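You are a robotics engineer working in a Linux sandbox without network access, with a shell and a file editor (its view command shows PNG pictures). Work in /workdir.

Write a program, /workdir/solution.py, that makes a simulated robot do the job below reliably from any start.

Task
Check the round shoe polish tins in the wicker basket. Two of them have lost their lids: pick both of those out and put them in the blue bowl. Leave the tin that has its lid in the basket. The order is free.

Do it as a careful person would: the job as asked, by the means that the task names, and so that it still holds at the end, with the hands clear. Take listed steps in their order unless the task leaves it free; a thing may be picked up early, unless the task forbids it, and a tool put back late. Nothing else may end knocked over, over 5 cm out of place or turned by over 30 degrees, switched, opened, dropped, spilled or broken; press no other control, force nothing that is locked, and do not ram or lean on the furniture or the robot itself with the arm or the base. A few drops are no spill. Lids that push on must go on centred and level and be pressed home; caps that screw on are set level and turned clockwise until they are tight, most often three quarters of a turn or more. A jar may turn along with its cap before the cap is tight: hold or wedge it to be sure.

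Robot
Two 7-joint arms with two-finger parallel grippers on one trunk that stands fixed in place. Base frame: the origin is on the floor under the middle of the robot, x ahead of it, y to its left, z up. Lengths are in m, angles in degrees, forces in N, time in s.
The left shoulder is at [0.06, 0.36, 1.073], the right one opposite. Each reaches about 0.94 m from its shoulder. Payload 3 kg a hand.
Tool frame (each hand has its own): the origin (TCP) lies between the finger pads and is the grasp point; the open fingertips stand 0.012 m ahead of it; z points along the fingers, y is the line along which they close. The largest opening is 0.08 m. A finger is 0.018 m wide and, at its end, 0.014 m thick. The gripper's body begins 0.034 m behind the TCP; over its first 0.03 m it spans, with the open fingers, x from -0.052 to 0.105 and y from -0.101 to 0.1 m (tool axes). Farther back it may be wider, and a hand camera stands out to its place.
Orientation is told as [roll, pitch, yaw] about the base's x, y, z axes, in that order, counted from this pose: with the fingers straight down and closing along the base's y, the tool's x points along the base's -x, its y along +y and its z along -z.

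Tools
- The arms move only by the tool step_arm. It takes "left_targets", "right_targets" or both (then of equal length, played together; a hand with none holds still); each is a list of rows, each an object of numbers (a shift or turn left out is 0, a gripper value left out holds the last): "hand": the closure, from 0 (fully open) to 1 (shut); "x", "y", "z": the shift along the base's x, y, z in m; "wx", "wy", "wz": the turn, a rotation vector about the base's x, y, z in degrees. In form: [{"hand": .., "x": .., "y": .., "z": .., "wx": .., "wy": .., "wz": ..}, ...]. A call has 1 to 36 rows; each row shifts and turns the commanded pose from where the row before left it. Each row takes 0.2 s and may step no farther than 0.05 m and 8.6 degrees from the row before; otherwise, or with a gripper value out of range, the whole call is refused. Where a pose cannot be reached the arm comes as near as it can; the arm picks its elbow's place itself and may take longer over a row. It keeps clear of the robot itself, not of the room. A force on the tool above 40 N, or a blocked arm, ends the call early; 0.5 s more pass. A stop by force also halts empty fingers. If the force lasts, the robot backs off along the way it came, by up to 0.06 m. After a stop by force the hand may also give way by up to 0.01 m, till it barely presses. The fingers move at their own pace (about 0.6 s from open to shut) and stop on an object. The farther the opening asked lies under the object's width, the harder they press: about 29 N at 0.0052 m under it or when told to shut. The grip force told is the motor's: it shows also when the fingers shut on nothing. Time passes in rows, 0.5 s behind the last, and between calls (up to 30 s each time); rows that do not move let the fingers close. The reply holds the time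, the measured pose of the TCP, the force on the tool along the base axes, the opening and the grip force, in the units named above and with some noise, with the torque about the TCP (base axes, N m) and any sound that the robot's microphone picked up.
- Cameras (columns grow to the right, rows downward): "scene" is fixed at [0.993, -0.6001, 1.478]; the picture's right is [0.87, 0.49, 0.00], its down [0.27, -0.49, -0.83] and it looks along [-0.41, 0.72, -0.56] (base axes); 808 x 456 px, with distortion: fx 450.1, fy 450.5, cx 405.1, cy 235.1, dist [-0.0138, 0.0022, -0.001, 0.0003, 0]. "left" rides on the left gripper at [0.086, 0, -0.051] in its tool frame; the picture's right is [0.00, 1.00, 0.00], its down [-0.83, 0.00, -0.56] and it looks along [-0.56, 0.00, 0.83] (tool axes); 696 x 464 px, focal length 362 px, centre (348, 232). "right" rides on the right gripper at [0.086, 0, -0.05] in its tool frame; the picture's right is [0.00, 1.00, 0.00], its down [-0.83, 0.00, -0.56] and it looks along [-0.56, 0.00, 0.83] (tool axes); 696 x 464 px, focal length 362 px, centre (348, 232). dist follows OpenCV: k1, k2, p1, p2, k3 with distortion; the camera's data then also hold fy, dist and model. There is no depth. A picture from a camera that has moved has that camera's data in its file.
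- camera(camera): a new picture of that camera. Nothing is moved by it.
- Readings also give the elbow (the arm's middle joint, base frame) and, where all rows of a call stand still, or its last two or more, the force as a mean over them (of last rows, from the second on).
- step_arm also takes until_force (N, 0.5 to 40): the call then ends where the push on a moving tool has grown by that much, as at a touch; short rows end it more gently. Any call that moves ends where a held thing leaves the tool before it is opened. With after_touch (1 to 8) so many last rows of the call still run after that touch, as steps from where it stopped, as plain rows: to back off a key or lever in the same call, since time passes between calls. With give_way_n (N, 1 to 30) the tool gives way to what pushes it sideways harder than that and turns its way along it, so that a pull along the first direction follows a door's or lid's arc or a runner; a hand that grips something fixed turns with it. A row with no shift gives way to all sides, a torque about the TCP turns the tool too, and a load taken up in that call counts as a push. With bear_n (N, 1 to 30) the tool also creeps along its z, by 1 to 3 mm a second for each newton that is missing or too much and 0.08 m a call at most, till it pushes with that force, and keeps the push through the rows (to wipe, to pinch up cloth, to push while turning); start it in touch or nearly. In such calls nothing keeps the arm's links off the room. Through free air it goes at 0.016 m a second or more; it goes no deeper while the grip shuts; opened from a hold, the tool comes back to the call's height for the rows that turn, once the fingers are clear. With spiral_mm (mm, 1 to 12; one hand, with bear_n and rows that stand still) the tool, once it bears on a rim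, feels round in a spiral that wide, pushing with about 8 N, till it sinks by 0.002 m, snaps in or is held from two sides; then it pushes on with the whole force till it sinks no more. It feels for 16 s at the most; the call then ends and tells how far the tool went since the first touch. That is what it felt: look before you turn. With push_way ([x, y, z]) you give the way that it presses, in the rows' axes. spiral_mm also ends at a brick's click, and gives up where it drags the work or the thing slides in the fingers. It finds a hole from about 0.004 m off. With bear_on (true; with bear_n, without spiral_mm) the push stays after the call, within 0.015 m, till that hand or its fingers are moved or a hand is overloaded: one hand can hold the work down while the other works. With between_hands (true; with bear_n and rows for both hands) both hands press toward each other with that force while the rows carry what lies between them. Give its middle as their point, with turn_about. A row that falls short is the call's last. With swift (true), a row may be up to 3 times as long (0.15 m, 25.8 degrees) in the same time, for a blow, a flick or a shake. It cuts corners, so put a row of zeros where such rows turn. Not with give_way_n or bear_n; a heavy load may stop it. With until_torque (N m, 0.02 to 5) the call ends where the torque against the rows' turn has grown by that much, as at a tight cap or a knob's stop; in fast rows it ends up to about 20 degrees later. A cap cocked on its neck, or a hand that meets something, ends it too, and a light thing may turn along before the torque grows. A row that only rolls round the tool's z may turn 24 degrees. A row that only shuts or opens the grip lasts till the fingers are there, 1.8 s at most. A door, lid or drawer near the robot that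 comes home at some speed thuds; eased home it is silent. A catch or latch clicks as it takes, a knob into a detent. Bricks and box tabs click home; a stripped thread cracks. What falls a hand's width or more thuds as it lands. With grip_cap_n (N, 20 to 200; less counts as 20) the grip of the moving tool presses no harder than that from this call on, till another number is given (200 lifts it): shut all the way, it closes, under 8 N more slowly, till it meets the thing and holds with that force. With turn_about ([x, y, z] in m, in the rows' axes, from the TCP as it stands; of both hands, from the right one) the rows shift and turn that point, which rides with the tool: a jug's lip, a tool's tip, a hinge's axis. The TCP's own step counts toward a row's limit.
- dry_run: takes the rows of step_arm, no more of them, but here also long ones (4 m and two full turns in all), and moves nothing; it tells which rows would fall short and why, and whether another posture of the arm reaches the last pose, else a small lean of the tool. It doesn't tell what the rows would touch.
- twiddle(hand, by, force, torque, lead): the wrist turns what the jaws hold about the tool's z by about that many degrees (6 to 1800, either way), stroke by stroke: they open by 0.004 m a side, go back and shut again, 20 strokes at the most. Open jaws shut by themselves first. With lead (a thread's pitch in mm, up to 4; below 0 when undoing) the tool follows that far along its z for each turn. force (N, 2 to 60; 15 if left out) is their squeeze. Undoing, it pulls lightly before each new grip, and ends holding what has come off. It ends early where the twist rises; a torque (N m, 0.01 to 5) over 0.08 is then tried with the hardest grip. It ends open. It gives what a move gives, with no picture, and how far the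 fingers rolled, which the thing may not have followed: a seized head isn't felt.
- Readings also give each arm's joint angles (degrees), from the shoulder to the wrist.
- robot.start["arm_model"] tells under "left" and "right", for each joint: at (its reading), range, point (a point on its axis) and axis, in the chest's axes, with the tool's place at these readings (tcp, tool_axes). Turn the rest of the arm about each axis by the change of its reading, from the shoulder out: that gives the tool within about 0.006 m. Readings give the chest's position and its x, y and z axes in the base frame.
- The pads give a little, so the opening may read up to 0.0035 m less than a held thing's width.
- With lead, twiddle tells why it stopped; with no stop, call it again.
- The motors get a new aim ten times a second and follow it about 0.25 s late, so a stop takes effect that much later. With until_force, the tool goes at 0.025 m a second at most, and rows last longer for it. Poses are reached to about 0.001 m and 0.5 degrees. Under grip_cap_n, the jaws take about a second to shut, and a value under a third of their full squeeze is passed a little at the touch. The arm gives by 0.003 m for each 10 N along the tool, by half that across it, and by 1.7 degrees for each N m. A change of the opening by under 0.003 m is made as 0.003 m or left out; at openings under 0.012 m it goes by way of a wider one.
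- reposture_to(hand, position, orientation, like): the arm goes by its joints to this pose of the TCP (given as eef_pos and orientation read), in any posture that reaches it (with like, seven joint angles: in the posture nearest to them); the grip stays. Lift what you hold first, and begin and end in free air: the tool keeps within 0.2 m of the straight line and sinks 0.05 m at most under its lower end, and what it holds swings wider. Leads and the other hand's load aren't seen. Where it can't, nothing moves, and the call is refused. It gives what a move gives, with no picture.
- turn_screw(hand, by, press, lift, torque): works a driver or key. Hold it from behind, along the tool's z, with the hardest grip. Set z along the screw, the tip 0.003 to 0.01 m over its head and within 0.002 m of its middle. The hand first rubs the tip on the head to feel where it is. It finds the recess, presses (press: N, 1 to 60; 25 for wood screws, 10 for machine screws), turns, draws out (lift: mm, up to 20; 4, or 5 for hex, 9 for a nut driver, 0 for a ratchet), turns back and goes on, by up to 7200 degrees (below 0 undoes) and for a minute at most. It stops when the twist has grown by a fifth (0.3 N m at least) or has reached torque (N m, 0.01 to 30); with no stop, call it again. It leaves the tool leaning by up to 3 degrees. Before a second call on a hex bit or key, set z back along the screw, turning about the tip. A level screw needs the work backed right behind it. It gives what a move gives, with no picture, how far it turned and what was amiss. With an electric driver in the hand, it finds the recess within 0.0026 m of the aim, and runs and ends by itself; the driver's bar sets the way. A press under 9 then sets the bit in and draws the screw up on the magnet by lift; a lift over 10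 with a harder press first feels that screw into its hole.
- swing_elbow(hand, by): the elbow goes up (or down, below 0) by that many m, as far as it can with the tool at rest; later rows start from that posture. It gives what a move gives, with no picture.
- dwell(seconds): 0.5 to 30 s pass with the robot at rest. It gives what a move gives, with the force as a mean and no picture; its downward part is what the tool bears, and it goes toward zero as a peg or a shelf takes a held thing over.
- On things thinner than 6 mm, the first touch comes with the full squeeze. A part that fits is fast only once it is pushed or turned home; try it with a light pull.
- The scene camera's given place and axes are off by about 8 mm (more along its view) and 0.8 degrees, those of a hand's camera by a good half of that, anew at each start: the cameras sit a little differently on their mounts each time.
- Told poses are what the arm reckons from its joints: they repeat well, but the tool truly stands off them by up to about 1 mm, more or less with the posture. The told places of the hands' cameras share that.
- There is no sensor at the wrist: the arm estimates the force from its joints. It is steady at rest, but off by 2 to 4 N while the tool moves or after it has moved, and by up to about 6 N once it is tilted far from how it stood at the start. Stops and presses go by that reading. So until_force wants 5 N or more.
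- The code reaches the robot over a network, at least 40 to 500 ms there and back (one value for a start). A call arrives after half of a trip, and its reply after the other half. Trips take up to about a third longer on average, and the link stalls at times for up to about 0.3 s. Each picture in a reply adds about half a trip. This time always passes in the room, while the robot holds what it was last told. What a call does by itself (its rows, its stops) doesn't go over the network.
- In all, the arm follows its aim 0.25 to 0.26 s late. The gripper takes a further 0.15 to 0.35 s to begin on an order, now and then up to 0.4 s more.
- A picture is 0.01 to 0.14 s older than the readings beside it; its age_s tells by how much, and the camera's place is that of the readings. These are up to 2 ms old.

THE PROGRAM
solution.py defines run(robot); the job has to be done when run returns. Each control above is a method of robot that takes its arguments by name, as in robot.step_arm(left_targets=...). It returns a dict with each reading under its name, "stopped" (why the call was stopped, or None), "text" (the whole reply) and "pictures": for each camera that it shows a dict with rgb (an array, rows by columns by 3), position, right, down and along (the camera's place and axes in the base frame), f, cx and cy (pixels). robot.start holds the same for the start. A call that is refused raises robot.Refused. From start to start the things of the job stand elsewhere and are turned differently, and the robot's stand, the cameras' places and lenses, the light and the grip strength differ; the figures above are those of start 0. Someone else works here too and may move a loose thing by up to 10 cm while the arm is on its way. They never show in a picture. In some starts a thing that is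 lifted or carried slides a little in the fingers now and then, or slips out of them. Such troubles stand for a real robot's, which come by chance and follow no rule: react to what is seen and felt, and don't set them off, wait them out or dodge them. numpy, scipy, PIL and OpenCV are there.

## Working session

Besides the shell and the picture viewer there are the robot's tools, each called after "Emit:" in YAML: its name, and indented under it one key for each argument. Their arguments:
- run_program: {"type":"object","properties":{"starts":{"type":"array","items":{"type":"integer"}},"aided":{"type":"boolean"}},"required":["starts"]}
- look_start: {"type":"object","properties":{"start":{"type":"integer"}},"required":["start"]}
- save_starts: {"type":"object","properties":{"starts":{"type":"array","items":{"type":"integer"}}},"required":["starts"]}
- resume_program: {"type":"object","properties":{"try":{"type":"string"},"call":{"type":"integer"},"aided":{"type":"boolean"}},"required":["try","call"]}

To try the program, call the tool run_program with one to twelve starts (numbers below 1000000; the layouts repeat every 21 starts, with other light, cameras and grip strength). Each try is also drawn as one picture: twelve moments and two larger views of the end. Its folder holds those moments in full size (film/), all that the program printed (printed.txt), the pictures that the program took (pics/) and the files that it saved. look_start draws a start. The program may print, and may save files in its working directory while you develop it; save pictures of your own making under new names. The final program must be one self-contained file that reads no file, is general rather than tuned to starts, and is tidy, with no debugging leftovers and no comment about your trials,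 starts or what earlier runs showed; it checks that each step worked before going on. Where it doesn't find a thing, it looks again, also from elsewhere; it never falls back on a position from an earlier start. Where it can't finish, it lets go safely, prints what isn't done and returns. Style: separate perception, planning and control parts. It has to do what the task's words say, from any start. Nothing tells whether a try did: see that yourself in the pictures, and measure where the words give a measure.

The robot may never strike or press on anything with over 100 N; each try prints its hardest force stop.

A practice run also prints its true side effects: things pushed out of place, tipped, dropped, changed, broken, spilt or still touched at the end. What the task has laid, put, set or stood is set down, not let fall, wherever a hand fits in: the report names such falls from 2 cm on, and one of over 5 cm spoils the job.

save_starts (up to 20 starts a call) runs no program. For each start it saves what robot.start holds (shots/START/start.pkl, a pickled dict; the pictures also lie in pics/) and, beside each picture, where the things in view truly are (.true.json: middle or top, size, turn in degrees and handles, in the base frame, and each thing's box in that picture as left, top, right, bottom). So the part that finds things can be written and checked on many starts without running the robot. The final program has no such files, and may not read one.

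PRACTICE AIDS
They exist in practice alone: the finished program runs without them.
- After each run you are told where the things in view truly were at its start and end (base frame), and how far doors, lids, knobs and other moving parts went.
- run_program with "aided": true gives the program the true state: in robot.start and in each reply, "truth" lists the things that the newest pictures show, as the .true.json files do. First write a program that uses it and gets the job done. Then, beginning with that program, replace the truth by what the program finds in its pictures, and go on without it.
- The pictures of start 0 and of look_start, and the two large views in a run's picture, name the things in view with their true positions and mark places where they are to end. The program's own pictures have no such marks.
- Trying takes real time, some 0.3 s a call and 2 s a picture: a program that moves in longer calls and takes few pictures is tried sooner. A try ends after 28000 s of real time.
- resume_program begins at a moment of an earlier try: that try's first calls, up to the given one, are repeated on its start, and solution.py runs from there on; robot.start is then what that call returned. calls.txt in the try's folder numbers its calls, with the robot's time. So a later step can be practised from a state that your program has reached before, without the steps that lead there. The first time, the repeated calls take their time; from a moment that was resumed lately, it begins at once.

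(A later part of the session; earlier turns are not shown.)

```bash
cd /workdir && cat src/e_ctrl.py; echo -----; cat solution.py | head -60; cat dev/wrap.py
```

```text
# ------------------------------------------------------------------------------------------------
# Control
# ------------------------------------------------------------------------------------------------

class Setback(Exception):
    """A step did not work; the job goes on from a new look."""


class Arms:
    """Moves, grips and pictures, with the latest readings."""

    def __init__(self, robot):
        self.robot = robot
        self.seats = {hand: find_camera_seat(robot.start["pictures"][hand]) for hand in SIDE}
        self.poses, self.openings, self.stopped = {}, {}, None
        self.note(robot.start)

    def note(self, reply):
        self.stopped = reply.get("stopped")
        for hand in SIDE:
            tilt = Rotation.from_euler("xyz", reply[hand + "_orientation"], degrees=True).as_matrix()
            self.poses[hand] = np.array(reply[hand + "_eef_pos"]), tilt @ STRAIGHT_DOWN
            self.openings[hand] = reply[hand + "_grip_width"]

    def is_open(self, hand):
        return self.openings[hand] > FULL_OPENING - 0.0005

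    def look(self, hand):
        picture = self.robot.camera(camera=hand)["pictures"][hand]
        if self.seats[hand][1] < 0.75 and self.is_open(hand):
            self.seats[hand] = max(self.seats[hand], find_camera_seat(picture), key=lambda seat: seat[1])
        view = View(picture, self.seats[hand][0])
        self.poses[hand] = view.tcp, view.tool_axes
        return view

    def play(self, rows, **options):
        """Play each hand's list of rows. Returns whether they ran to their end."""
        count = max(map(len, rows.values()))
        rows = {hand + "_targets": own + [{"x": 0.0}] * (count - len(own)) for hand, own in rows.items()}
        for first in range(0, count, MAX_ROWS):
            try:
                self.note(self.robot.step_arm(**options, **{name: own[first:first + MAX_ROWS]
                                                            for name, own in rows.items()}))
            except self.robot.Refused as refusal:
                self.stopped = str(refusal)
            if self.stopped:
                return False
        return True

    def move(self, step=0.04, until_force=None, **paths):
        """Take one or both hands through their lists of poses. Returns whether they got to the last ones."""
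        rows = {hand: path_rows(hand, [self.poses[hand]] + path, step) for hand, path in paths.items()}
        return (self.play(rows, **({"until_force": until_force} if until_force else {}))
                and all(np.linalg.norm(self.poses[hand][0] - path[-1][0]) < 0.006 for hand, path in paths.items()))

    def shift(self, hand, vector, **options):
        position, axes = self.poses[hand]
        return self.move(**options, **{hand: [(position + vector, axes)]})

    def set_opening(self, hand, opening, then_shift=np.zeros(3)):
        """Drive the fingers to that opening and make the shift without a pause. Returns the opening reached."""
        position, axes = self.poses[hand]
        if opening < FULL_OPENING or not self.is_open(hand):
            self.play({hand: [{"hand": 1 - opening / FULL_OPENING}]
                       + path_rows(hand, [(position, axes), (position + then_shift, axes)], 0.009)})
        return self.openings[hand]


class Job:
    """The steps of the job, each of which checks that it worked."""

    def __init__(self, robot):
        self.arms, self.world = Arms(robot), World()
        self.start_pictures = robot.start["pictures"]
        self.held = dict.fromkeys(SIDE)    # a Hold for a tin held by its diameter, its face if held by its faces
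        self.failures = []                 # grips that did not work
        self.blocked = 0                   # how often the held tin's way down in the bowl was barred
        self.left_at = None                # where a tin last left a hand outside the bowl

    # -- getting about

    @property
    def safe_height(self):
        return self.world.table + BOWL_HEIGHT + 0.035

    def ascent(self, hand):
        """Poses that take a hand up from between the things on the table."""
        now, axes = self.arms.poses[hand]
        if self.world.table is None or now[2] > self.safe_height - 0.005:
            return []
        heights = [max(now[2], self.world.table + BASKET_HEIGHT + 0.03), self.safe_height]
        return [within_reach(hand, at_height(now, height), axes) for height in heights]

    def route(self, hand, position, axes):
        """Poses that lead over everything on the table to that pose, or to one above it."""
        if self.world.table is not None:
            position = at_height(position, max(position[2], self.safe_height))
        return self.ascent(hand) + [within_reach(hand, position, axes)]

    def park(self, hand):
        return (np.linalg.norm(self.arms.poses[hand][0] - park_pose(hand)[0]) < 0.01
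                or self.arms.move(**{hand: self.route(hand, *park_pose(hand))}))

    def travel(self, hand, position, axes):
        """Go to a pose in free air, with the other hand out of the way."""
        return self.park(other(hand)) and self.arms.move(**{hand: self.route(hand, position, axes)})

    def look_at(self, target, yaw=0.0, height=0.24, ahead=0.4):
        """A picture of a place on the table, by an empty hand that reaches it; None if there is none."""
        nearer = "left" if target[1] > 0.05 else "right"
        for hand in (nearer, other(nearer)):
            pose = view_pose(hand, target, height, yaw, ahead)
            if pose and not self.held[hand] and self.travel(hand, *pose):
                return self.arms.look(hand)
        return None

    # -- looking for things

    def overviews(self, from_start=True):
        """Pictures from above of all that the arms reach, beginning with those taken at the start."""
        for hand in SIDE if from_start else ():
            yield View(self.start_pictures[hand], self.arms.seats[hand][0])
        for (y, yaw), hand in product(((0.2, 0.0), (0.45, 0.3), (0.05, -0.6), (0.3, 1.2)), SIDE):
            pose = np.array([0.56, y * SIDE[hand], 1.2]), attitude(yaw * SIDE[hand])
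            if not self.held[hand] and self.travel(hand, *pose):
                yield self.arms.look(hand)

    def survey(self):
        """Find the bowl, the table's height and the basket."""
        world = self.world
        for view in self.overviews():
            if world.measure_table(view):
                close = self.look_at(world.bowl.rim, height=0.19, ahead=0.42)
                if close and world.measure_table(close):
                    break
        else:
            return False
        for view in self.overviews():
            tins = [tin.centre for tin in find_tins(view, world.table) if tin.face != "base"]
            close = tins and self.look_at(at_height(np.median(tins, 0), world.table), height=0.28)
            if close:
                world.update(close)
                if world.basket:
                    return True
        return False

    def inspect_bowl(self):
        """See where the bowl stands and what lies in it."""
        self.world.in_bowl = []
        for yaw in (0.0, -0.9, 0.7):
            view = self.look_at(self.world.bowl.rim, yaw, height=0.19, ahead=0.3)
            if view:
                self.world.update(view)
                if self.world.in_bowl:
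                    return

    def find_next_grip(self):
        """Look until a loose tin is known well enough to be gripped; None if the bowl holds all, or none is found."""
        world = self.world
        world.loose = []
        for number, (place, yaw) in enumerate(search_places(world, self.left_at)):
            view = self.look_at(place, yaw, height=0.25, ahead=0.45)
            if view:
                world.update(view)
            for turn_by in (0.9, -0.9, 1.7, -1.7):
                unsure = next((tin for tin in world.loose if tin.other_pose), None)
                view = unsure and self.look_at(unsure.centre, yaw + turn_by, height=0.19)
                if view:
                    world.update(view)
            if number == 1 and not world.loose and world.bowl_count < OPEN_TINS:
                self.inspect_bowl()
            grip = plan_grip(world, self.failures)
            if grip or number >= 1 and not world.loose and world.bowl_count >= OPEN_TINS:
                return grip
        return None

    # -- handling a tin

    def check_hold(self, hand, arrived=True):
        """Raise a setback if the tin has left that hand or the last move was cut short."""
        arms = self.arms
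        least = 0.05 if isinstance(self.held[hand], Hold) else 0.012
        if (arms.openings[hand] < least or not arrived) and arms.set_opening(hand, 0.0) < least:
            self.held[hand], self.left_at, self.world.tumbled = None, arms.poses[hand][0], True
            raise Setback(f"the tin slipped out of the {hand} hand")
        if not arrived:
            raise Setback("a hand was stopped on its way")

    def fail(self, grip, reason):
        self.failures.append(grip)
        raise Setback(reason)

    def confirm(self, grip):
        """The grip, set right by a new picture of its tin."""
        world, before = self.world, grip.tin
        tin = min(world.update(self.arms.look(grip.hand)), key=lambda tin: gap(tin.centre, before.centre), default=None)
        if tin and gap(tin.centre, before.centre) < 0.012 and not tin.other_pose and tin.face == before.face:
            grip = replace(grip, tin=tin)
        elif before.tilt < 0.05:
            raise Setback("the tin is not where it was")
        itself = next((tin for tin in world.loose if gap(tin.centre, grip.tin.centre) < 0.02), None)
        if hand_clearance(world, grip.position, grip.axes, grip.way_out, itself) < -0.004:
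            self.fail(grip, "there is no room for the fingers")
        return grip

    def take(self, grip):
        """Close a hand on a tin, after a look from above and a last one from close by."""
        arms, hand = self.arms, grip.hand
        arms.set_opening(hand, FULL_OPENING)
        if not self.travel(hand, *grip.pose_at(self.safe_height)):
            self.fail(grip, "the hand did not get above the tin")
        grip = self.confirm(grip)
        close_by = grip.tin.centre[2] + grip.tin.half_height + FINGERTIP + 0.012
        if not arms.move(step=0.01, until_force=7, **{hand: [grip.pose_at(close_by)]}):
            self.fail(grip, "the hand did not get near the tin")
        grip = self.confirm(grip)
        if not arms.move(step=0.005, until_force=7, **{hand: [grip.pose_at(close_by), (grip.position, grip.axes)]}):
            self.fail(grip, "the fingers met something on their way down")
        if not (0.06 if abs(grip.offset) > 0.007 else 0.067) < arms.set_opening(hand, 0.0) < 0.075:
            self.fail(grip, "the fingers did not close on the tin's diameter")
        self.held[hand] = grip.hold
        self.world.loose = [tin for tin in self.world.loose if gap(tin.centre, grip.tin.centre) > 0.02]
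        return grip

    def release(self, hand):
        self.held[hand], self.left_at = None, self.arms.poses[hand][0]
        self.arms.set_opening(hand, FULL_OPENING)

    def drag(self, grip):
        """Draw a hemmed-in tin into the open."""
        if not self.arms.shift(grip.hand, grip.shift, step=0.005, until_force=12):
            self.failures.append(grip)
        self.release(grip.hand)
        self.arms.shift(grip.hand, 0.05 * grip.way_out)

    def set_down(self, hand):
        """Lay a tin that is held by its diameter on a free place that the right hand reaches."""
        arms = self.arms
        rest = plan_rest(self.world, hand, self.held[hand], arms.poses[hand][0])
        if not rest:
            raise Setback("there is no free place for the tin")
        position, axes = rest
        above = at_height(position, self.world.table + BASKET_HEIGHT + 0.03), axes
        self.check_hold(hand, arms.move(**{hand: self.route(hand, position, axes) + [above]}))
        arms.move(step=0.005, until_force=6, **{hand: [rest]})
        self.release(hand)
        self.world.tumbled = True

    def offer(self):
        """Carry the right hand's tin to the handover, level for as long as the arm's reach allows."""
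        offer = plan_offer(self.world, self.held["right"])
        if not offer:
            raise Setback("the hands cannot meet")
        path = self.ascent("right")
        path += plan_carry(path[-1][0], offer, self.held["right"])
        self.check_hold("right", self.arms.move(right=path))

    def hand_over(self):
        """The left hand takes the offered tin by its faces."""
        arms = self.arms
        hold = self.held["right"] = find_seat_in_hand(arms.look("right"), self.held["right"])
        giver, giver_axes = arms.poses["right"]
        position, axes = taking_pose(giver + giver_axes @ hold.centre, giver_axes, hold)
        arms.set_opening("left", FACE_OPENING)
        approach = [within_reach("left", position - FACE_APPROACH * axes[:, 2], axes),
                    (position - 0.028 * axes[:, 2], axes)]
        self.check_hold("right", arms.move(left=approach))
        self.check_hold("right", arms.move(step=0.005, until_force=7, left=[(position, axes)]))
        if not 0.015 < arms.set_opening("left", 0.0) < 0.024:
            self.check_hold("right")
            raise Setback("the left hand did not close on the tin's faces")
        self.held["left"] = hold.face
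        self.release("right")
        self.check_hold("left", arms.shift("right", -0.06 * giver_axes[:, 2]))

    def hover_over_bowl(self):
        """Hold the left hand's tin over its place in the bowl, till a picture shows that the bowl stands there."""
        arms, world = self.arms, self.world
        high = world.bowl.rim[2] + FACE_GRIP + TIN_RADIUS + 0.015
        now, now_axes = arms.poses["left"]
        path = [within_reach("left", at_height(now, high), now_axes)]
        for _ in range(4):
            rim = world.bowl.rim
            position, axes, _ = plan_stand(world, self.held["left"], self.blocked)
            self.check_hold("left", arms.move(left=path + [within_reach("left", at_height(position, high), axes)],
                                              right=self.route("right", *park_pose("right"))))
            path = []
            if not world.update_bowl(arms.look("left")):
                if not any(map(world.update_bowl, self.overviews(from_start=False))):
                    break
                self.park("right")
            elif gap(rim, world.bowl.rim) < 0.006:
                return
        raise Setback("the bowl is not where it was")

    def lay_in_bowl(self):
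        """Stand the left hand's tin on its edge in the bowl and tip it over onto its base."""
        arms, world = self.arms, self.world
        self.hover_over_bowl()
        position, axes, push = plan_stand(world, self.held["left"], self.blocked)
        arms.move(step=0.005, until_force=6, left=[(at_height(position, world.bowl.rim[2] + 0.07), axes),
                                                   (position, axes)])
        self.check_hold("left")
        if arms.poses["left"][0][2] > position[2] + 0.03:
            self.blocked += 1
            raise Setback("the tin met something high up in the bowl")
        self.held["left"], self.left_at, self.blocked = None, None, 0
        world.bowl_count += 1
        arms.set_opening("left", TIP_OPENING, then_shift=push + 0.002 * UP)
        arms.move(left=self.ascent("left"))
        arms.set_opening("left", FULL_OPENING)
        self.inspect_bowl()

    def fetch(self, grip):
        """Bring one tin a step further: into the bowl, or to where it can be taken from."""
        grip = self.take(grip)
        if grip.purpose == "drag":
            self.drag(grip)
        elif grip.purpose == "relay":
            self.set_down(grip.hand)
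        else:
            self.offer()
            self.hand_over()
            self.lay_in_bowl()

    def free_hands(self):
        """After a setback: open the empty hands and draw them back from whatever they are near."""
        arms = self.arms
        for hand in SIDE:
            if self.held[hand]:
                continue
            position, axes = arms.poses[hand]
            if np.linalg.norm(position - arms.poses[other(hand)][0]) < 0.12:
                arms.set_opening(hand, FACE_OPENING if hand == "left" else FULL_OPENING)
                arms.shift(hand, -FACE_APPROACH * axes[:, 2])
            elif self.world.bowl.distance(position) < 0:
                arms.move(**{hand: self.ascent(hand)})
            arms.set_opening(hand, FULL_OPENING)

    def recover(self):
        self.free_hands()
        for hand in SIDE:
            if isinstance(self.held[hand], Hold):
                self.park(other(hand))
                self.set_down(hand)
            elif self.held[hand]:
                self.lay_in_bowl()

    def work(self):
        if not self.survey():
            print("The bowl and the basket with the tins were not both found.")
            return
        upset = False
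        for _ in range(MAX_ROUNDS):
            try:
                if upset:
                    self.recover()
                upset = False
                grip = self.find_next_grip()
                if not grip:
                    return
                self.fetch(grip)
            except Setback as setback:
                print(f"Trying again: {setback}.")
                upset = True
        self.free_hands()

    def put_back(self, hand):
        """Lower a tin that could not be placed into the basket, till it touches, and let go of it."""
        position, axes = at_height(self.world.basket.rim, self.safe_height + 0.05), attitude(0.0)
        self.travel(hand, position, axes)
        self.arms.shift(hand, (self.world.table + FINGERTIP - position[2]) * UP, step=0.005, until_force=6)
        self.release(hand)

    def finish(self):
        for hand in SIDE:
            if self.held[hand]:
                self.put_back(hand)
        for hand in SIDE:
            self.park(hand)
        missing = max(OPEN_TINS - self.world.bowl_count, len(self.world.loose))
        print(f"Not done: {missing} lidless tin(s) not in the bowl." if missing > 0
              else "Done: both lidless tins are in the bowl.")


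def run(robot):
    job = Job(robot)
    job.work()
    job.finish()
-----
import numpy as np
from scipy.spatial.transform import Rotation as R
def run(robot):
    s=robot.start
    A=R.from_euler('xyz',s['right_orientation'],degrees=True).as_matrix()@np.diag([-1,1,-1.])
    z=(R.from_euler('xyz',s['left_orientation'],degrees=True).as_matrix()@np.diag([-1,1,-1.]))[:,2]
    print(np.round((np.array(s['left_eef_pos'])-s['right_eef_pos'])@A,4))
    for k in range(9):
        r=robot.step_arm(left_targets=[dict(x=z[0]*0.0025,y=z[1]*0.0025,z=z[2]*0.0025)],until_force=6)
        print(np.round((np.array(r['left_eef_pos'])-r['right_eef_pos'])@A,4),r['left_wrist_force'],r['right_wrist_force'],r['stopped'])
        if r['stopped'] or np.linalg.norm(r['left_wrist_force'])>8: break
    robot.camera(camera='left'); robot.camera(camera='right')


# ---- development logging
import pickle as _pk, sys as _sys, time as _time, traceback as _tb
class _Spy:
    def __init__(s,robot):
        s.r=robot; s.start=robot.start; s.Refused=robot.Refused; s.log=[]; s.f=open('dev_out.txt','w'); s.n=0; s.st={k:v for k,v in s.start.items() if k not in('pictures','truth','text')}
    def who(s):
        return '>'.join(f.name for f in _tb.extract_stack() if f.name in Job.__dict__ and f.name not in('work','fetch'))
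    def tins(s,rep): return ' '.join(f"{t['centre']}/{t['tilt']}" for t in rep.get('truth') or [] if t['name'].startswith('brown') or t['name']=='drip bowl')
    def say(s,*a): print(*a,file=s.f,flush=True)
    def camera(s,camera):
        rep=s.r.camera(camera=camera); s.n+=1
        s.log.append(dict(cam=camera,tag=s.who().split('>')[-1],pic=rep['pictures'][camera],truth=rep.get('truth'),st=dict(s.st)))
        s.say(s.n,s.who(),'LOOK',camera,'#%d'%(len(s.log)-1),s.tins(rep)); return rep
    def step_arm(s,**k):
        rep=s.r.step_arm(**k); s.n+=1; s.st={k:v for k,v in rep.items() if k not in('pictures','truth','text')}
        for h in SIDE:
            if h+'_targets' in k:
                s.say(s.n,f"t{rep['clock']:.0f}",s.who(),h[0].upper(),len(k[h+'_targets']),np.round(rep[h+'_eef_pos'],4).tolist(),np.round(rep[h+'_orientation']).astype(int).tolist(),'w',rep[h+'_grip_width'],'F',np.round(rep[h+'_wrist_force']).astype(int).tolist(),(rep['stopped'] or '')[:70],*[l[:60] for l in rep['text'].split('\n') if 'thud' in l])
        return rep
_run=run
def run(robot):
    global plan_grip
    spy=_Spy(robot); pg=plan_grip
    def plan_grip(w,f):
        g=pg(w,f); spy.say('   PLAN',[(t.face,np.round(t.centre,3).tolist(),round(np.degrees(t.tilt)),bool(t.other_pose)) for t in w.loose],'bowl',np.round(w.bowl.rim,4),[(np.round(t.centre,3).tolist(),round(np.degrees(t.tilt))) for t in w.in_bowl],'->',g and (g.hand,g.purpose,round(np.degrees(lean_and_yaw(g.hand,g.position,g.axes)[3])),round(np.degrees(np.arcsin(g.axes[2,0]))),g.offset,round(g.cost,1),g.shift)); return g
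    try:
        if '_before' in globals(): _before(spy)
        _run(spy)
    finally:
        plan_grip=pg; _pk.dump(spy.log,open('log.pkl','wb'))
```

Emit:
resume_program:
  try: "runs/014_start11"
  call: 19
  aided: true

```text
start 11: the program ran to its end; ended at 49 s after 11 calls; force stops 0; side effects: brown shoe polish tin is still touched; picture: runs/018_start11/film.png
truly, at the start (base frame, m): brown shoe polish tin middle [0.77, -0.095, 0.875], turned -90.0 degrees; drip bowl middle [0.774, 0.241, 0.915], turned 103.0 degrees; brown shoe polish tin middle [0.803, -0.17, 0.875], turned -90.0 degrees
truly, at the end (base frame, m): brown shoe polish tin middle [0.742, 0.214, 1.025], turned 15.0 degrees; drip bowl middle [0.774, 0.241, 0.915], turned 103.0 degrees; brown shoe polish tin middle [0.803, -0.17, 0.875], turned -90.0 degrees; make-up brush middle [0.952, 0.12, 0.872], turned -2.0 degrees; cleaning tray middle [1.0, 0.2, 0.867], turned -90.0 degrees; toothbrush middle [0.995, 0.12, 0.873], turned -90.0 degrees; comb middle [1.045, 0.115, 0.867], turned -90.0 degrees; welcome basket middle [0.785, -0.15, 0.882], turned -90.0 degrees; rechargeable cell middle [0.995, -0.088, 0.871], turned -90.0 degrees
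truly, parts that move: medicine cabinet middle code dial turns from 0 (shut) to 240 (open) degrees: 0 at the start, 0 to 0 on the way, 0 at the end; medicine cabinet right code dial turns from 0 (shut) to 60 (open) degrees: 0 at the start, 0 to 0 on the way, 0 at the end; medicine cabinet left code dial turns from 0 (shut) to 120 (open) degrees: 0 at the start, 0 to 0 on the way, 0 at the end; medicine cabinet door turns from 0 (shut) to 95 (open) degrees: 0 at the start, 0 to 0 on the way, 0 at the end
[-0.0353 -0.0005  0.0033]
[-0.0328  0.0002  0.0026] [-0.2, -0.9, -1.7] [0.9, -2.1, 3.4] None
[-0.0305 -0.0009  0.0029] [0.5, -1.2, -1.7] [1.1, -2.0, 3.1] None
[-0.0278 -0.0006  0.0027] [1.3, -1.1, -2.7] [1.2, -2.1, 3.1] None
[-0.0255 -0.0004  0.0024] [0.7, -1.2, -0.3] [1.2, -2.0, 3.1] None
[-0.0228 -0.0001  0.0031] [-0.5, -0.1, -2.9] [1.2, -2.1, 3.1] None
[-0.0206 -0.0009  0.0032] [1.1, -1.4, -2.0] [1.3, -2.1, 3.0] None
[-0.0187 -0.0005  0.0024] [2.0, -1.1, -2.2] [0.6, -2.2, 3.7] None
[-0.018  -0.0006  0.0021] [1.8, 0.9, 1.9] [-0.2, -2.1, -0.3] None
[-0.0173 -0.0009  0.0023] [2.3, 2.8, 1.6] [-1.6, -5.0, -0.6] None
```

```bash
cd /workdir && sed -n 1,45p runs/014_start11/dev_out.txt | cut -c1-220; sed -n 15,24p runs/014_start11/calls.txt | cut -c1-200
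```

```text
1 t3 survey>look_at>travel>park R 6 [0.4794, -0.4006, 1.2023] [0, 0, 0] w 0.0799 F [0, 0, 0] 
2 t5 survey>look_at>travel L 7 [0.776, 0.2367, 1.1082] [0, 0, 0] w 0.0799 F [-1, 2, -1] 
3 survey>look_at LOOK left #0 [0.77, -0.095, 0.875]/0 [0.774, 0.241, 0.915]/0 [0.803, -0.17, 0.875]/0
4 t9 survey>look_at>travel>park L 9 [0.4804, 0.3998, 1.2031] [0, 0, 0] w 0.0799 F [0, 0, 0] 
5 t12 survey>look_at>travel R 10 [0.7547, -0.1374, 1.09] [0, 0, 0] w 0.0799 F [0, -2, 0] 
6 survey>look_at LOOK right #1 [0.77, -0.095, 0.875]/0 [0.774, 0.241, 0.915]/0 [0.803, -0.17, 0.875]/0
7 t15 find_next_grip>look_at>travel R 1 [0.7598, -0.1478, 1.0579] [0, 0, 0] w 0.0799 F [-1, -2, 0] 
8 find_next_grip>look_at LOOK right #2 [0.77, -0.095, 0.875]/0 [0.774, 0.241, 0.915]/0 [0.803, -0.17, 0.875]/0
   PLAN [('polish', [0.805, -0.17, 0.876], 0, False), ('polish', [0.771, -0.094, 0.876], 0, False)] bowl [0.7716 0.24   0.9708] [] -> ('right', 'offer', -45, 0, 0, np.float64(1.3), None)
9 t19 take>travel R 6 [0.7712, -0.094, 1.0047] [0, 0, -45] w 0.0799 F [0, -2, 0] 
10 take>confirm LOOK right #3 [0.77, -0.095, 0.875]/0 [0.774, 0.241, 0.915]/0 [0.803, -0.17, 0.875]/0
11 t24 take R 10 [0.7709, -0.0948, 0.909] [0, 0, -45] w 0.0799 F [-1, 0, 1] 
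12 take>confirm LOOK right #4 [0.77, -0.095, 0.875]/0 [0.774, 0.241, 0.915]/0 [0.803, -0.17, 0.875]/0
13 t27 take R 7 [0.7691, -0.0951, 0.8798] [0, 0, -45] w 0.0799 F [0, -1, 0] 
14 t29 take R 1 [0.7691, -0.0951, 0.8799] [0, 0, -45] w 0.0708 F [0, -1, 0] 
15 t35 offer R 26 [0.7402, 0.2111, 1.03] [0, -45, 69] w 0.0708 F [0, -1, 1] 
16 hand_over LOOK right #5 [0.743, 0.214, 1.027]/45 [0.774, 0.241, 0.915]/0 [0.803, -0.17, 0.875]/0
17 t36 hand_over L 1 [0.4811, 0.3996, 1.2037] [0, 0, 0] w 0.0384 F [-1, 1, -2] 
18 t39 hand_over L 10 [0.7567, 0.2546, 1.0711] [-44, 0, -20] w 0.0384 F [1, -1, -1] 
19 t41 hand_over L 6 [0.7502, 0.2368, 1.0525] [-44, 0, -20] w 0.0384 F [-1, 0, -3] 
20 t42 hand_over L 1 [0.7503, 0.2373, 1.0526] [-44, 0, -20] w 0.0192 F [0, 1, -2] 
21 t43 hand_over>release R 1 [0.7405, 0.2113, 1.03] [0, -45, 70] w 0.0799 F [2, -2, 4] 
22 t44 hand_over R 2 [0.7257, 0.1718, 1.0711] [0, -45, 70] w 0.0799 F [1, -1, 2] 
23 t48 lay_in_bowl>hover_over_bowl L 16 [0.7712, 0.2063, 1.0548] [0, 0, 0] w 0.0192 F [0, 0, -2] 
23 t48 lay_in_bowl>hover_over_bowl R 16 [0.4792, -0.3984, 1.2033] [0, 0, 0] w 0.0799 F [-1, 0, 1] 
24 lay_in_bowl>hover_over_bowl LOOK left #6 [0.772, 0.206, 1.019]/90 [0.774, 0.241, 0.915]/0 [0.803, -0.17, 0.875]/0
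25 t54 lay_in_bowl L 24 [0.7726, 0.2067, 0.9387] [0, 0, 0] w 0.0192 F [0, 1, -2] 
26 t56 lay_in_bowl L 6 [0.7731, 0.2508, 0.9405] [0, 0, 0] w 0.0312 F [-1, 0, -1] 
27 t57 lay_in_bowl L 2 [0.773, 0.251, 1.006] [0, 0, 0] w 0.0312 F [1, 2, -1] 
28 t58 lay_in_bowl L 1 [0.7729, 0.251, 1.0059] [0, 0, 0] w 0.0799 F [1, 0, -2] 
29 t60 lay_in_bowl>inspect_bowl>look_at>travel L 3 [0.8014, 0.2411, 1.1098] [0, 0, 0] w 0.0799 F [1, 0, -1] 
30 lay_in_bowl>inspect_bowl>look_at LOOK left #7 [0.774, 0.254, 0.874]/0 [0.774, 0.241, 0.915]/0 [0.803, -0.17, 0.875]/0
31 t63 find_next_grip>look_at>travel>park L 10 [0.4801, 0.3998, 1.2022] [0, 0, 0] w 0.0799 F [1, 2, 0] 
32 t66 find_next_grip>look_at>travel R 11 [0.7612, -0.1515, 1.0585] [0, 0, 0] w 0.0799 F [-1, -2, 2] 
33 find_next_grip>look_at LOOK right #8 [0.774, 0.254, 0.874]/0 [0.774, 0.241, 0.915]/0 [0.803, -0.17, 0.875]/0
   PLAN [('polish', [0.805, -0.17, 0.876], 0, False)] bowl [0.7713 0.2401 0.9708] [([0.001, 0.013, -0.099], 0)] -> ('right', 'offer', 15, 0, 0, np.float64(0.8), None)
34 t68 take>travel R 2 [0.8033, -0.17, 1.0074] [0, 0, 15] w 0.0799 F [-1, -1, 1] 
35 take>confirm LOOK right #9 [0.774, 0.254, 0.874]/0 [0.774, 0.241, 0.915]/0 [0.803, -0.17, 0.875]/0
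36 t73 take R 10 [0.8033, -0.1704, 0.908] [0, 0, 15] w 0.0799 F [-1, 0, 0] 
37 take>confirm LOOK right #10 [0.774, 0.254, 0.874]/0 [0.774, 0.241, 0.915]/0 [0.803, -0.17, 0.875]/0
38 t76 take R 7 [0.8032, -0.1695, 0.88] [0, 0, 15] w 0.0799 F [0, 0, 1] 
39 t78 take R 1 [0.8032, -0.1694, 0.8798] [0, 0, 15] w 0.0703 F [0, 0, 1] 
40 t82 offer R 20 [0.7403, 0.2124, 1.0297] [0, -45, 70] w 0.0703 F [0, -2, 2] 
41 hand_over LOOK right #11 [0.774, 0.254, 0.874]/0 [0.774, 0.241, 0.915]/0 [0.742, 0.215, 1.026]/45
42 t84 hand_over L 1 [0.4804, 0.3995, 1.2028] [0, 0, 0] w 0.0378 F [0, 1, -1] 
15 34.6 s step_arm
16 34.7 s camera
17 36.3 s step_arm
18 38.9 s step_arm
19 40.8 s step_arm
20 42.1 s step_arm
21 43.1 s step_arm
22 44.2 s step_arm
23 48.0 s step_arm
24 48.2 s camera
```

```bash
cd /workdir && for d in runs/01[0-7]_*; do if grep -q "Trying" $d/printed.txt 2>/dev/null; then echo "== $d: $(grep Trying $d/printed.txt | sort | uniq -c | tr '\n' ';')"; fi; done; cat dev/brief.sh; bash dev/brief.sh 016_start16 200
```

```text
== runs/011_start0:       1 Trying again: the right hand was stopped on its way.;      1 Trying again: the tin is not where it was.;
== runs/012_start0:       1 Trying again: the tin is not where it was.;
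== runs/012_start13:       1 Trying again: the tin is not where it was.;
== runs/012_start14:       1 Trying again: the tin is not where it was.;
== runs/012_start15:       1 Trying again: the hand did not get near the tin.;      1 Trying again: the tin is not where it was.;
== runs/014_start1:       2 Trying again: the tin is not where it was.;      6 Trying again: the tin slipped out of the right hand.;
== runs/014_start16:       4 Trying again: the tin slipped out of the right hand.;
== runs/014_start17:       1 Trying again: the tin is not where it was.;      1 Trying again: there is no room for the fingers.;
== runs/014_start19:       1 Trying again: the tin is not where it was.;
== runs/014_start9:       1 Trying again: the tin is not where it was.;
== runs/016_start1:       1 Trying again: the tin is not where it was.;      4 Trying again: the tin slipped out of the right hand.;
== runs/016_start135:       1 Trying again: the tin is not where it was.;      2 Trying again: the tin slipped out of the right hand.;
== runs/016_start16:       1 Trying again: the tin slipped out of the left hand.;
== runs/016_start21:       1 Trying again: the left hand did not close on the tin's faces.;     35 Trying again: the tin is not where it was.;      3 Trying again: the tin slipped out of the right hand.;
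== runs/016_start30:       1 Trying again: the tin is not where it was.;      1 Trying again: the tin slipped out of the right hand.;
== runs/016_start93:       4 Trying again: the tin slipped out of the right hand.;
grep -v -E "travel|park|take R 1 .* w 0.08|hover_over_bowl R|inspect" runs/$1/dev_out.txt | sed -E 's/np.float64//; s/find_next_grip>look_at/f/; s/lay_in_bowl>hover_over_bowl/hover/; s/, /,/g' | cut -c1-${2:-200}
3 survey>look_at LOOK left #0 [0.767,-0.095,0.875]/0 [0.687,0.306,0.915]/0 [0.8,-0.17,0.875]/0
6 survey>look_at LOOK right #1 [0.767,-0.095,0.875]/0 [0.687,0.306,0.915]/0 [0.8,-0.17,0.875]/0
8 f LOOK right #2 [0.767,-0.095,0.875]/0 [0.687,0.306,0.915]/0 [0.8,-0.17,0.875]/0
   PLAN [('polish',[0.8,-0.17,0.875],0,False),('polish',[0.767,-0.095,0.874],0,False)] bowl [0.6856 0.3045 0.97  ] [] -> ('right','offer',-45,0,0,(1.4),None)
10 take>confirm LOOK right #3 [0.767,-0.095,0.875]/0 [0.687,0.306,0.915]/0 [0.8,-0.17,0.875]/0
11 t27 take R 10 [0.7674,-0.0953,0.9084] [0,0,-45] w 0.0799 F [0,0,1] 
12 take>confirm LOOK right #4 [0.767,-0.095,0.875]/0 [0.687,0.306,0.915]/0 [0.8,-0.17,0.875]/0
13 t30 take R 7 [0.7678,-0.0953,0.8804] [0,0,-45] w 0.0799 F [0,0,2] 
14 t32 take R 1 [0.7675,-0.0952,0.8798] [0,0,-45] w 0.0711 F [0,0,2] 
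15 t39 offer R 27 [0.6704,0.2871,1.0291] [0,-45,70] w 0.0711 F [-1,0,0] 
16 hand_over LOOK right #5 [0.671,0.289,1.025]/45 [0.687,0.306,0.915]/0 [0.8,-0.17,0.875]/0
17 t41 hand_over L 1 [0.4804,0.3998,1.2043] [0,0,0] w 0.0381 F [0,2,1] 
18 t44 hand_over L 10 [0.6871,0.3304,1.0689] [-44,0,-20] w 0.0381 F [0,0,0] 
19 t46 hand_over L 6 [0.6798,0.3121,1.0496] [-45,0,-20] w 0.0381 F [0,1,1] 
20 t47 hand_over L 1 [0.6797,0.312,1.0493] [-45,0,-20] w 0.0194 F [1,2,1] 
21 t49 hand_over>release R 1 [0.6706,0.2867,1.0289] [0,-45,70] w 0.0799 F [-1,0,0] 
22 t50 hand_over R 2 [0.6561,0.2467,1.0706] [0,-45,70] w 0.0799 F [0,0,0] 
23 t53 hover L 18 [0.6854,0.2706,1.0542] [0,0,0] w 0.0 F [0,1,-2] stopped in row 12 (left hand): the held thing left the tool; the comma heard: thud
24 t54 hover>check_hold L 1 [0.6852,0.2707,1.0545] [0,0,0] w 0.0 F [0,1,-1] 
25 t56 recover>free_hands L 1 [0.6852,0.2707,1.0545] [0,0,0] w 0.0799 F [0,1,-1] 
28 f LOOK left #6 [0.685,0.292,0.874]/0 [0.688,0.306,0.915]/0 [0.8,-0.17,0.875]/0
   PLAN [] bowl [0.6872 0.3045 0.97  ] [] -> None
31 f LOOK right #7 [0.685,0.292,0.874]/0 [0.688,0.306,0.915]/0 [0.8,-0.17,0.875]/0
   PLAN [('polish',[0.8,-0.171,0.875],0,False)] bowl [0.6872 0.3045 0.97  ] [] -> ('right','offer',15,0,0,(0.7),None)
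33 take>confirm LOOK right #8 [0.685,0.292,0.874]/0 [0.688,0.306,0.915]/0 [0.8,-0.17,0.875]/0
34 t74 take R 10 [0.8004,-0.1698,0.9089] [0,0,15] w 0.0799 F [-1,0,0] 
35 take>confirm LOOK right #9 [0.685,0.292,0.874]/0 [0.688,0.306,0.915]/0 [0.8,-0.17,0.875]/0
36 t77 take R 7 [0.8007,-0.1696,0.8803] [0,0,15] w 0.0799 F [-1,1,0] 
37 t79 take R 1 [0.8002,-0.1698,0.8802] [0,0,15] w 0.0704 F [0,1,0] 
38 t84 offer R 20 [0.6719,0.288,1.0302] [0,-45,69] w 0.07 F [0,0,-1] 
39 hand_over LOOK right #10 [0.685,0.292,0.874]/0 [0.688,0.306,0.915]/0 [0.673,0.291,1.023]/45
40 t87 hand_over L 1 [0.4808,0.4009,1.2037] [0,0,0] w 0.0381 F [1,0,1] 
41 t90 hand_over L 10 [0.6886,0.3316,1.0662] [-45,0,-20] w 0.0381 F [-1,2,-1] 
42 t92 hand_over L 6 [0.6819,0.3126,1.0474] [-45,0,-20] w 0.0381 F [1,1,0] 
43 t93 hand_over L 1 [0.6813,0.3127,1.0472] [-45,0,-20] w 0.0194 F [2,2,0] 
44 t94 hand_over>release R 1 [0.6721,0.2872,1.0292] [0,-45,69] w 0.0799 F [-1,0,0] 
45 t96 hand_over R 2 [0.657,0.2478,1.0715] [0,-45,69] w 0.0799 F [0,0,-1] 
46 t100 hover L 18 [0.6869,0.2713,1.0542] [0,0,0] w 0.0194 F [-1,1,-1] 
47 hover LOOK left #11 [0.685,0.292,0.874]/0 [0.688,0.306,0.915]/0 [0.687,0.271,1.02]/90
48 t106 lay_in_bowl L 24 [0.6881,0.2717,0.9534] [0,0,0] w 0.0194 F [-1,0,2] stopped in row 23 (left hand): the force on the tool changed by as muc
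49 t109 lay_in_bowl L 6 [0.6883,0.3156,0.9554] [0,0,0] w 0.0313 F [0,0,-1] 
50 t110 lay_in_bowl L 2 [0.688,0.3158,1.0046] [0,0,0] w 0.0313 F [-1,1,-2] 
51 t112 lay_in_bowl L 1 [0.6879,0.3158,1.0044] [0,0,0] w 0.0799 F [-1,1,-1] 
56 f LOOK right #13 [0.686,0.294,0.874]/0 [0.688,0.306,0.915]/0 [0.687,0.333,0.891]/31
   PLAN [] bowl [0.6868 0.3052 0.97  ] [([-0.001,0.027,-0.082],30),([-0.002,-0.013,-0.099],0)] -> None
59 f LOOK left #14 [0.686,0.294,0.874]/0 [0.688,0.306,0.915]/0 [0.687,0.333,0.891]/31
   PLAN [] bowl [0.6868 0.3052 0.97  ] [([-0.001,0.027,-0.082],30),([-0.002,-0.013,-0.099],0)] -> None
```

```bash
cd /workdir && for d in 014_start1 014_start16 016_start1 016_start135 016_start21 016_start30 016_start93 016_start10 016_start42; do echo "== $d"; grep -E "offer|hand_over|hover.* L |set_down|drag|lay_in_bowl L 2[0-9]" runs/$d/dev_out.txt 2>/dev/null | grep -v -E "hand_over L 1 .* w 0.03|release|check_hold" | sed -E 's/, /,/g; s/F \[[^]]*\]//; s/stopped in row/ROW/; s/\((left|right) hand\)//; s/lay_in_bowl>//' | grep -v PLAN | grep -E "ROW|offer|LOOK right" | cut -c1-150; done
```

```text
== 014_start1
15 t28 offer R 27 [0.7308,-0.1191,1.0087] [0,0,-26] w 0.0177  ROW 7 : the held thing left the tool; the comma heard: thud
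26 t51 offer R 28 [0.7114,0.13,1.0307] [-1,-45,90] w 0.07  
27 hand_over LOOK right #8 [0.711,0.134,1.027]/45 [0.71,0.133,0.915]/0 [0.765,-0.22,0.875]/0
51 t93 offer R 21 [0.7628,-0.2028,1.007] [0,0,16] w 0.0541  ROW 5 : the held thing left the tool; the comma
62 t111 offer R 21 [0.7412,-0.0639,1.0169] [0,0,62] w 0.0204  ROW 12 : the held thing left the tool; the comm heard: thud
85 t151 offer R 16 [0.7476,-0.1179,1.0087] [0,0,55] w 0.0  ROW 5 : the held thing left the tool; the comma
96 t169 offer R 16 [0.7505,-0.1412,1.0002] [0,0,50] w 0.0204  ROW 4 : the held thing left the tool; the comma
107 t187 offer R 16 [0.7508,-0.1403,1.0053] [0,0,51] w 0.0207  ROW 5 : the held thing left the tool; the comma
118 t208 offer R 15 [0.711,0.1297,1.0317] [0,-45,90] w 0.07  
119 hand_over LOOK right #35 [0.709,0.125,0.874]/0 [0.71,0.133,0.915]/0 [0.711,0.133,1.028]/135
== 014_start16
15 t32 offer R 27 [0.7674,-0.0959,0.9983] [0,0,-45] w 0.036  ROW 4 : the held thing left the tool; the comma
26 t54 offer R 27 [0.767,-0.094,1.0034] [0,0,-44] w 0.0  ROW 5 : the held thing left the tool; the comma
37 t81 offer R 27 [0.6704,0.2866,1.0288] [0,-45,70] w 0.0704  
38 hand_over LOOK right #11 [0.671,0.29,1.023]/45 [0.687,0.306,0.915]/0 [0.8,-0.17,0.875]/0
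47 t104 lay_in_bowl L 24 [0.6867,0.2725,0.9394] [0,0,0] w 0.019  ROW 24 : the force on the tool changed by as muc
62 t132 offer R 20 [0.7898,-0.132,1.007] [0,0,30] w 0.0  ROW 6 : the held thing left the tool; the comma heard: thud
73 t152 offer R 19 [0.7945,-0.1616,0.9981] [0,0,15] w 0.0  ROW 4 : the held thing left the tool; the comma
84 t174 offer R 20 [0.6711,0.2869,1.0297] [0,-45,70] w 0.07  
85 hand_over LOOK right #23 [0.671,0.3,0.874]/0 [0.687,0.306,0.915]/0 [0.672,0.291,1.021]/45
94 t196 lay_in_bowl L 21 [0.6712,0.2791,0.9598] [-8,0,0] w 0.019  ROW 21 : the force on the tool changed by as muc
== 016_start1
21 t43 offer R 17 [0.7537,-0.1412,1.0113] [0,0,53] w 0.0  ROW 7 : the held thing left the tool; the comma heard: thud
32 t63 offer R 17 [0.7665,-0.2137,1.0009] [0,0,40] w 0.0054  ROW 4 : the held thing left the tool; the comma
43 t85 offer R 17 [0.7106,0.1299,1.0305] [0,-45,90] w 0.07  
44 hand_over LOOK right #14 [0.756,-0.127,0.875]/0 [0.71,0.133,0.915]/0 [0.71,0.134,1.027]/45
68 t133 offer R 14 [0.7511,-0.096,1.0092] [0,0,70] w 0.0  ROW 5 : the held thing left the tool; the comma
79 t151 offer R 16 [0.7704,-0.1422,0.9909] [0,-5,45] w 0.0313  ROW 4 : the held thing left the tool; the comma
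90 t172 offer R 16 [0.7105,0.1265,1.0314] [0,-45,90] w 0.0711  
91 hand_over LOOK right #26 [0.71,0.134,1.033]/45 [0.71,0.133,0.915]/0 [0.726,0.129,0.874]/0
== 016_start135
21 t48 offer R 18 [0.6504,0.3175,1.0298] [0,-45,70] w 0.0702  
22 hand_over LOOK right #8 [0.744,-0.096,0.875]/0 [0.685,0.358,0.915]/0 [0.65,0.322,1.026]/45
46 t95 offer R 15 [0.7447,-0.0965,0.9898] [0,0,55] w 0.0  ROW 4 : the held thing left the tool; the comma
57 t116 offer R 15 [0.7291,-0.0484,1.0083] [0,0,67] w 0.0  ROW 6 : the held thing left the tool; the comma
68 t140 offer R 15 [0.6495,0.3187,1.0303] [0,-45,70] w 0.0699  
69 hand_over LOOK right #20 [0.649,0.322,1.027]/44 [0.685,0.358,0.915]/0 [0.682,0.342,0.874]/0
== 016_start21
15 t37 offer R 24 [0.7457,0.2055,1.03] [0,-45,70] w 0.0703  
16 hand_over LOOK right #5 [0.747,0.21,1.024]/45 [0.777,0.233,0.915]/0 [0.839,-0.17,0.875]/0
40 t92 offer R 17 [0.7463,0.2019,1.0313] [0,-45,70] w 0.0701  
41 hand_over LOOK right #11 [0.791,0.247,0.874]/0 [0.777,0.233,0.915]/0 [0.748,0.21,1.029]/45
51 t116 recover>set_down R 12 [0.8038,-0.1,0.8949] [0,0,35] w 0.0617  ROW 11 : the force on the tool changed by as mu
61 t135 offer R 15 [0.7887,-0.0523,1.0108] [4,-6,36] w 0.0485  ROW 6 : the held thing left the tool; the comma heard: thud
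72 t156 offer R 15 [0.7965,-0.1003,1.0055] [0,-1,30] w 0.0038  ROW 5 : the held thing left the tool; the comma
84 t177 offer R 25 [0.7892,-0.0995,1.0042] [0,0,-29] w 0.0  ROW 5 : the held thing left the tool; the comma
== 016_start30
21 t48 offer R 18 [0.65,0.3191,1.0295] [0,-45,70] w 0.07  
22 hand_over LOOK right #8 [0.742,-0.093,0.875]/0 [0.685,0.358,0.915]/0 [0.65,0.323,1.025]/45
46 t96 offer R 15 [0.7346,-0.0739,1.0071] [0,0,56] w 0.0  ROW 5 : the held thing left the tool; the comma
57 t117 offer R 16 [0.6606,0.3296,1.0475] [0,-55,60] w 0.0698  
58 hand_over LOOK right #17 [0.665,0.34,1.045]/47 [0.685,0.358,0.915]/0 [0.684,0.351,0.874]/0
67 t139 lay_in_bowl L 21 [0.6843,0.3314,0.9566] [-8,0,0] w 0.0192  ROW 21 : the force on the tool changed by as muc
== 016_start93
15 t30 offer R 25 [0.7048,-0.0407,1.0092] [0,0,-8] w 0.0512  ROW 9 : the held thing left the tool; the comma
26 t48 offer R 17 [0.7467,-0.1755,1.0042] [0,0,16] w 0.0212  ROW 5 : the held thing left the tool; the comma
38 t67 offer R 17 [0.7475,-0.1816,0.99] [0,0,15] w 0.0024  ROW 4 : the held thing left the tool; the comma
49 t85 offer R 17 [0.7398,-0.1387,1.008] [0,0,23] w 0.0076  ROW 6 : the held thing left the tool; the comma
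60 t105 offer R 17 [0.6511,0.3166,1.0306] [0,-45,70] w 0.07  
61 hand_over LOOK right #17 [0.706,-0.024,0.896]/62 [0.685,0.358,0.915]/0 [0.654,0.323,1.023]/45
95 t177 set_down L 9 [0.7059,0.0362,0.9028] [0,28,-86] w 0.0696  ROW 8 : the force on the tool changed by as much
106 t205 offer R 12 [0.6507,0.317,1.0304] [0,-45,70] w 0.07  
107 hand_over LOOK right #29 [0.652,0.321,1.02]/44 [0.684,0.359,0.915]/0 [0.672,0.369,0.874]/0
116 t225 lay_in_bowl L 21 [0.6715,0.3494,0.9547] [-8,0,0] w 0.0192  ROW 21 : the force on the tool changed by as muc
== 016_start10
15 t38 offer R 27 [0.6848,0.1461,1.0303] [0,-45,90] w 0.071  
16 hand_over LOOK right #5 [0.685,0.148,1.027]/45 [0.685,0.148,0.915]/0 [0.748,-0.184,0.875]/0
40 t87 offer R 20 [0.686,0.1463,1.0305] [0,-45,90] w 0.0699  
41 hand_over LOOK right #11 [0.681,0.168,0.874]/0 [0.685,0.149,0.915]/0 [0.686,0.149,1.026]/45
50 t105 lay_in_bowl L 21 [0.682,0.1485,0.9551] [-8,0,0] w 0.0193  ROW 21 : the force on the tool changed by as muc
== 016_start42
15 t40 offer R 24 [0.7435,0.2074,1.0287] [0,-45,70] w 0.0709  
16 hand_over LOOK right #5 [0.745,0.21,1.025]/45 [0.777,0.233,0.915]/0 [0.839,-0.17,0.875]/0
40 t95 offer R 17 [0.743,0.2019,1.0298] [0,-45,70] w 0.0698  
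41 hand_over LOOK right #11 [0.787,0.246,0.874]/0 [0.777,0.233,0.915]/0 [0.746,0.211,1.028]/43
```

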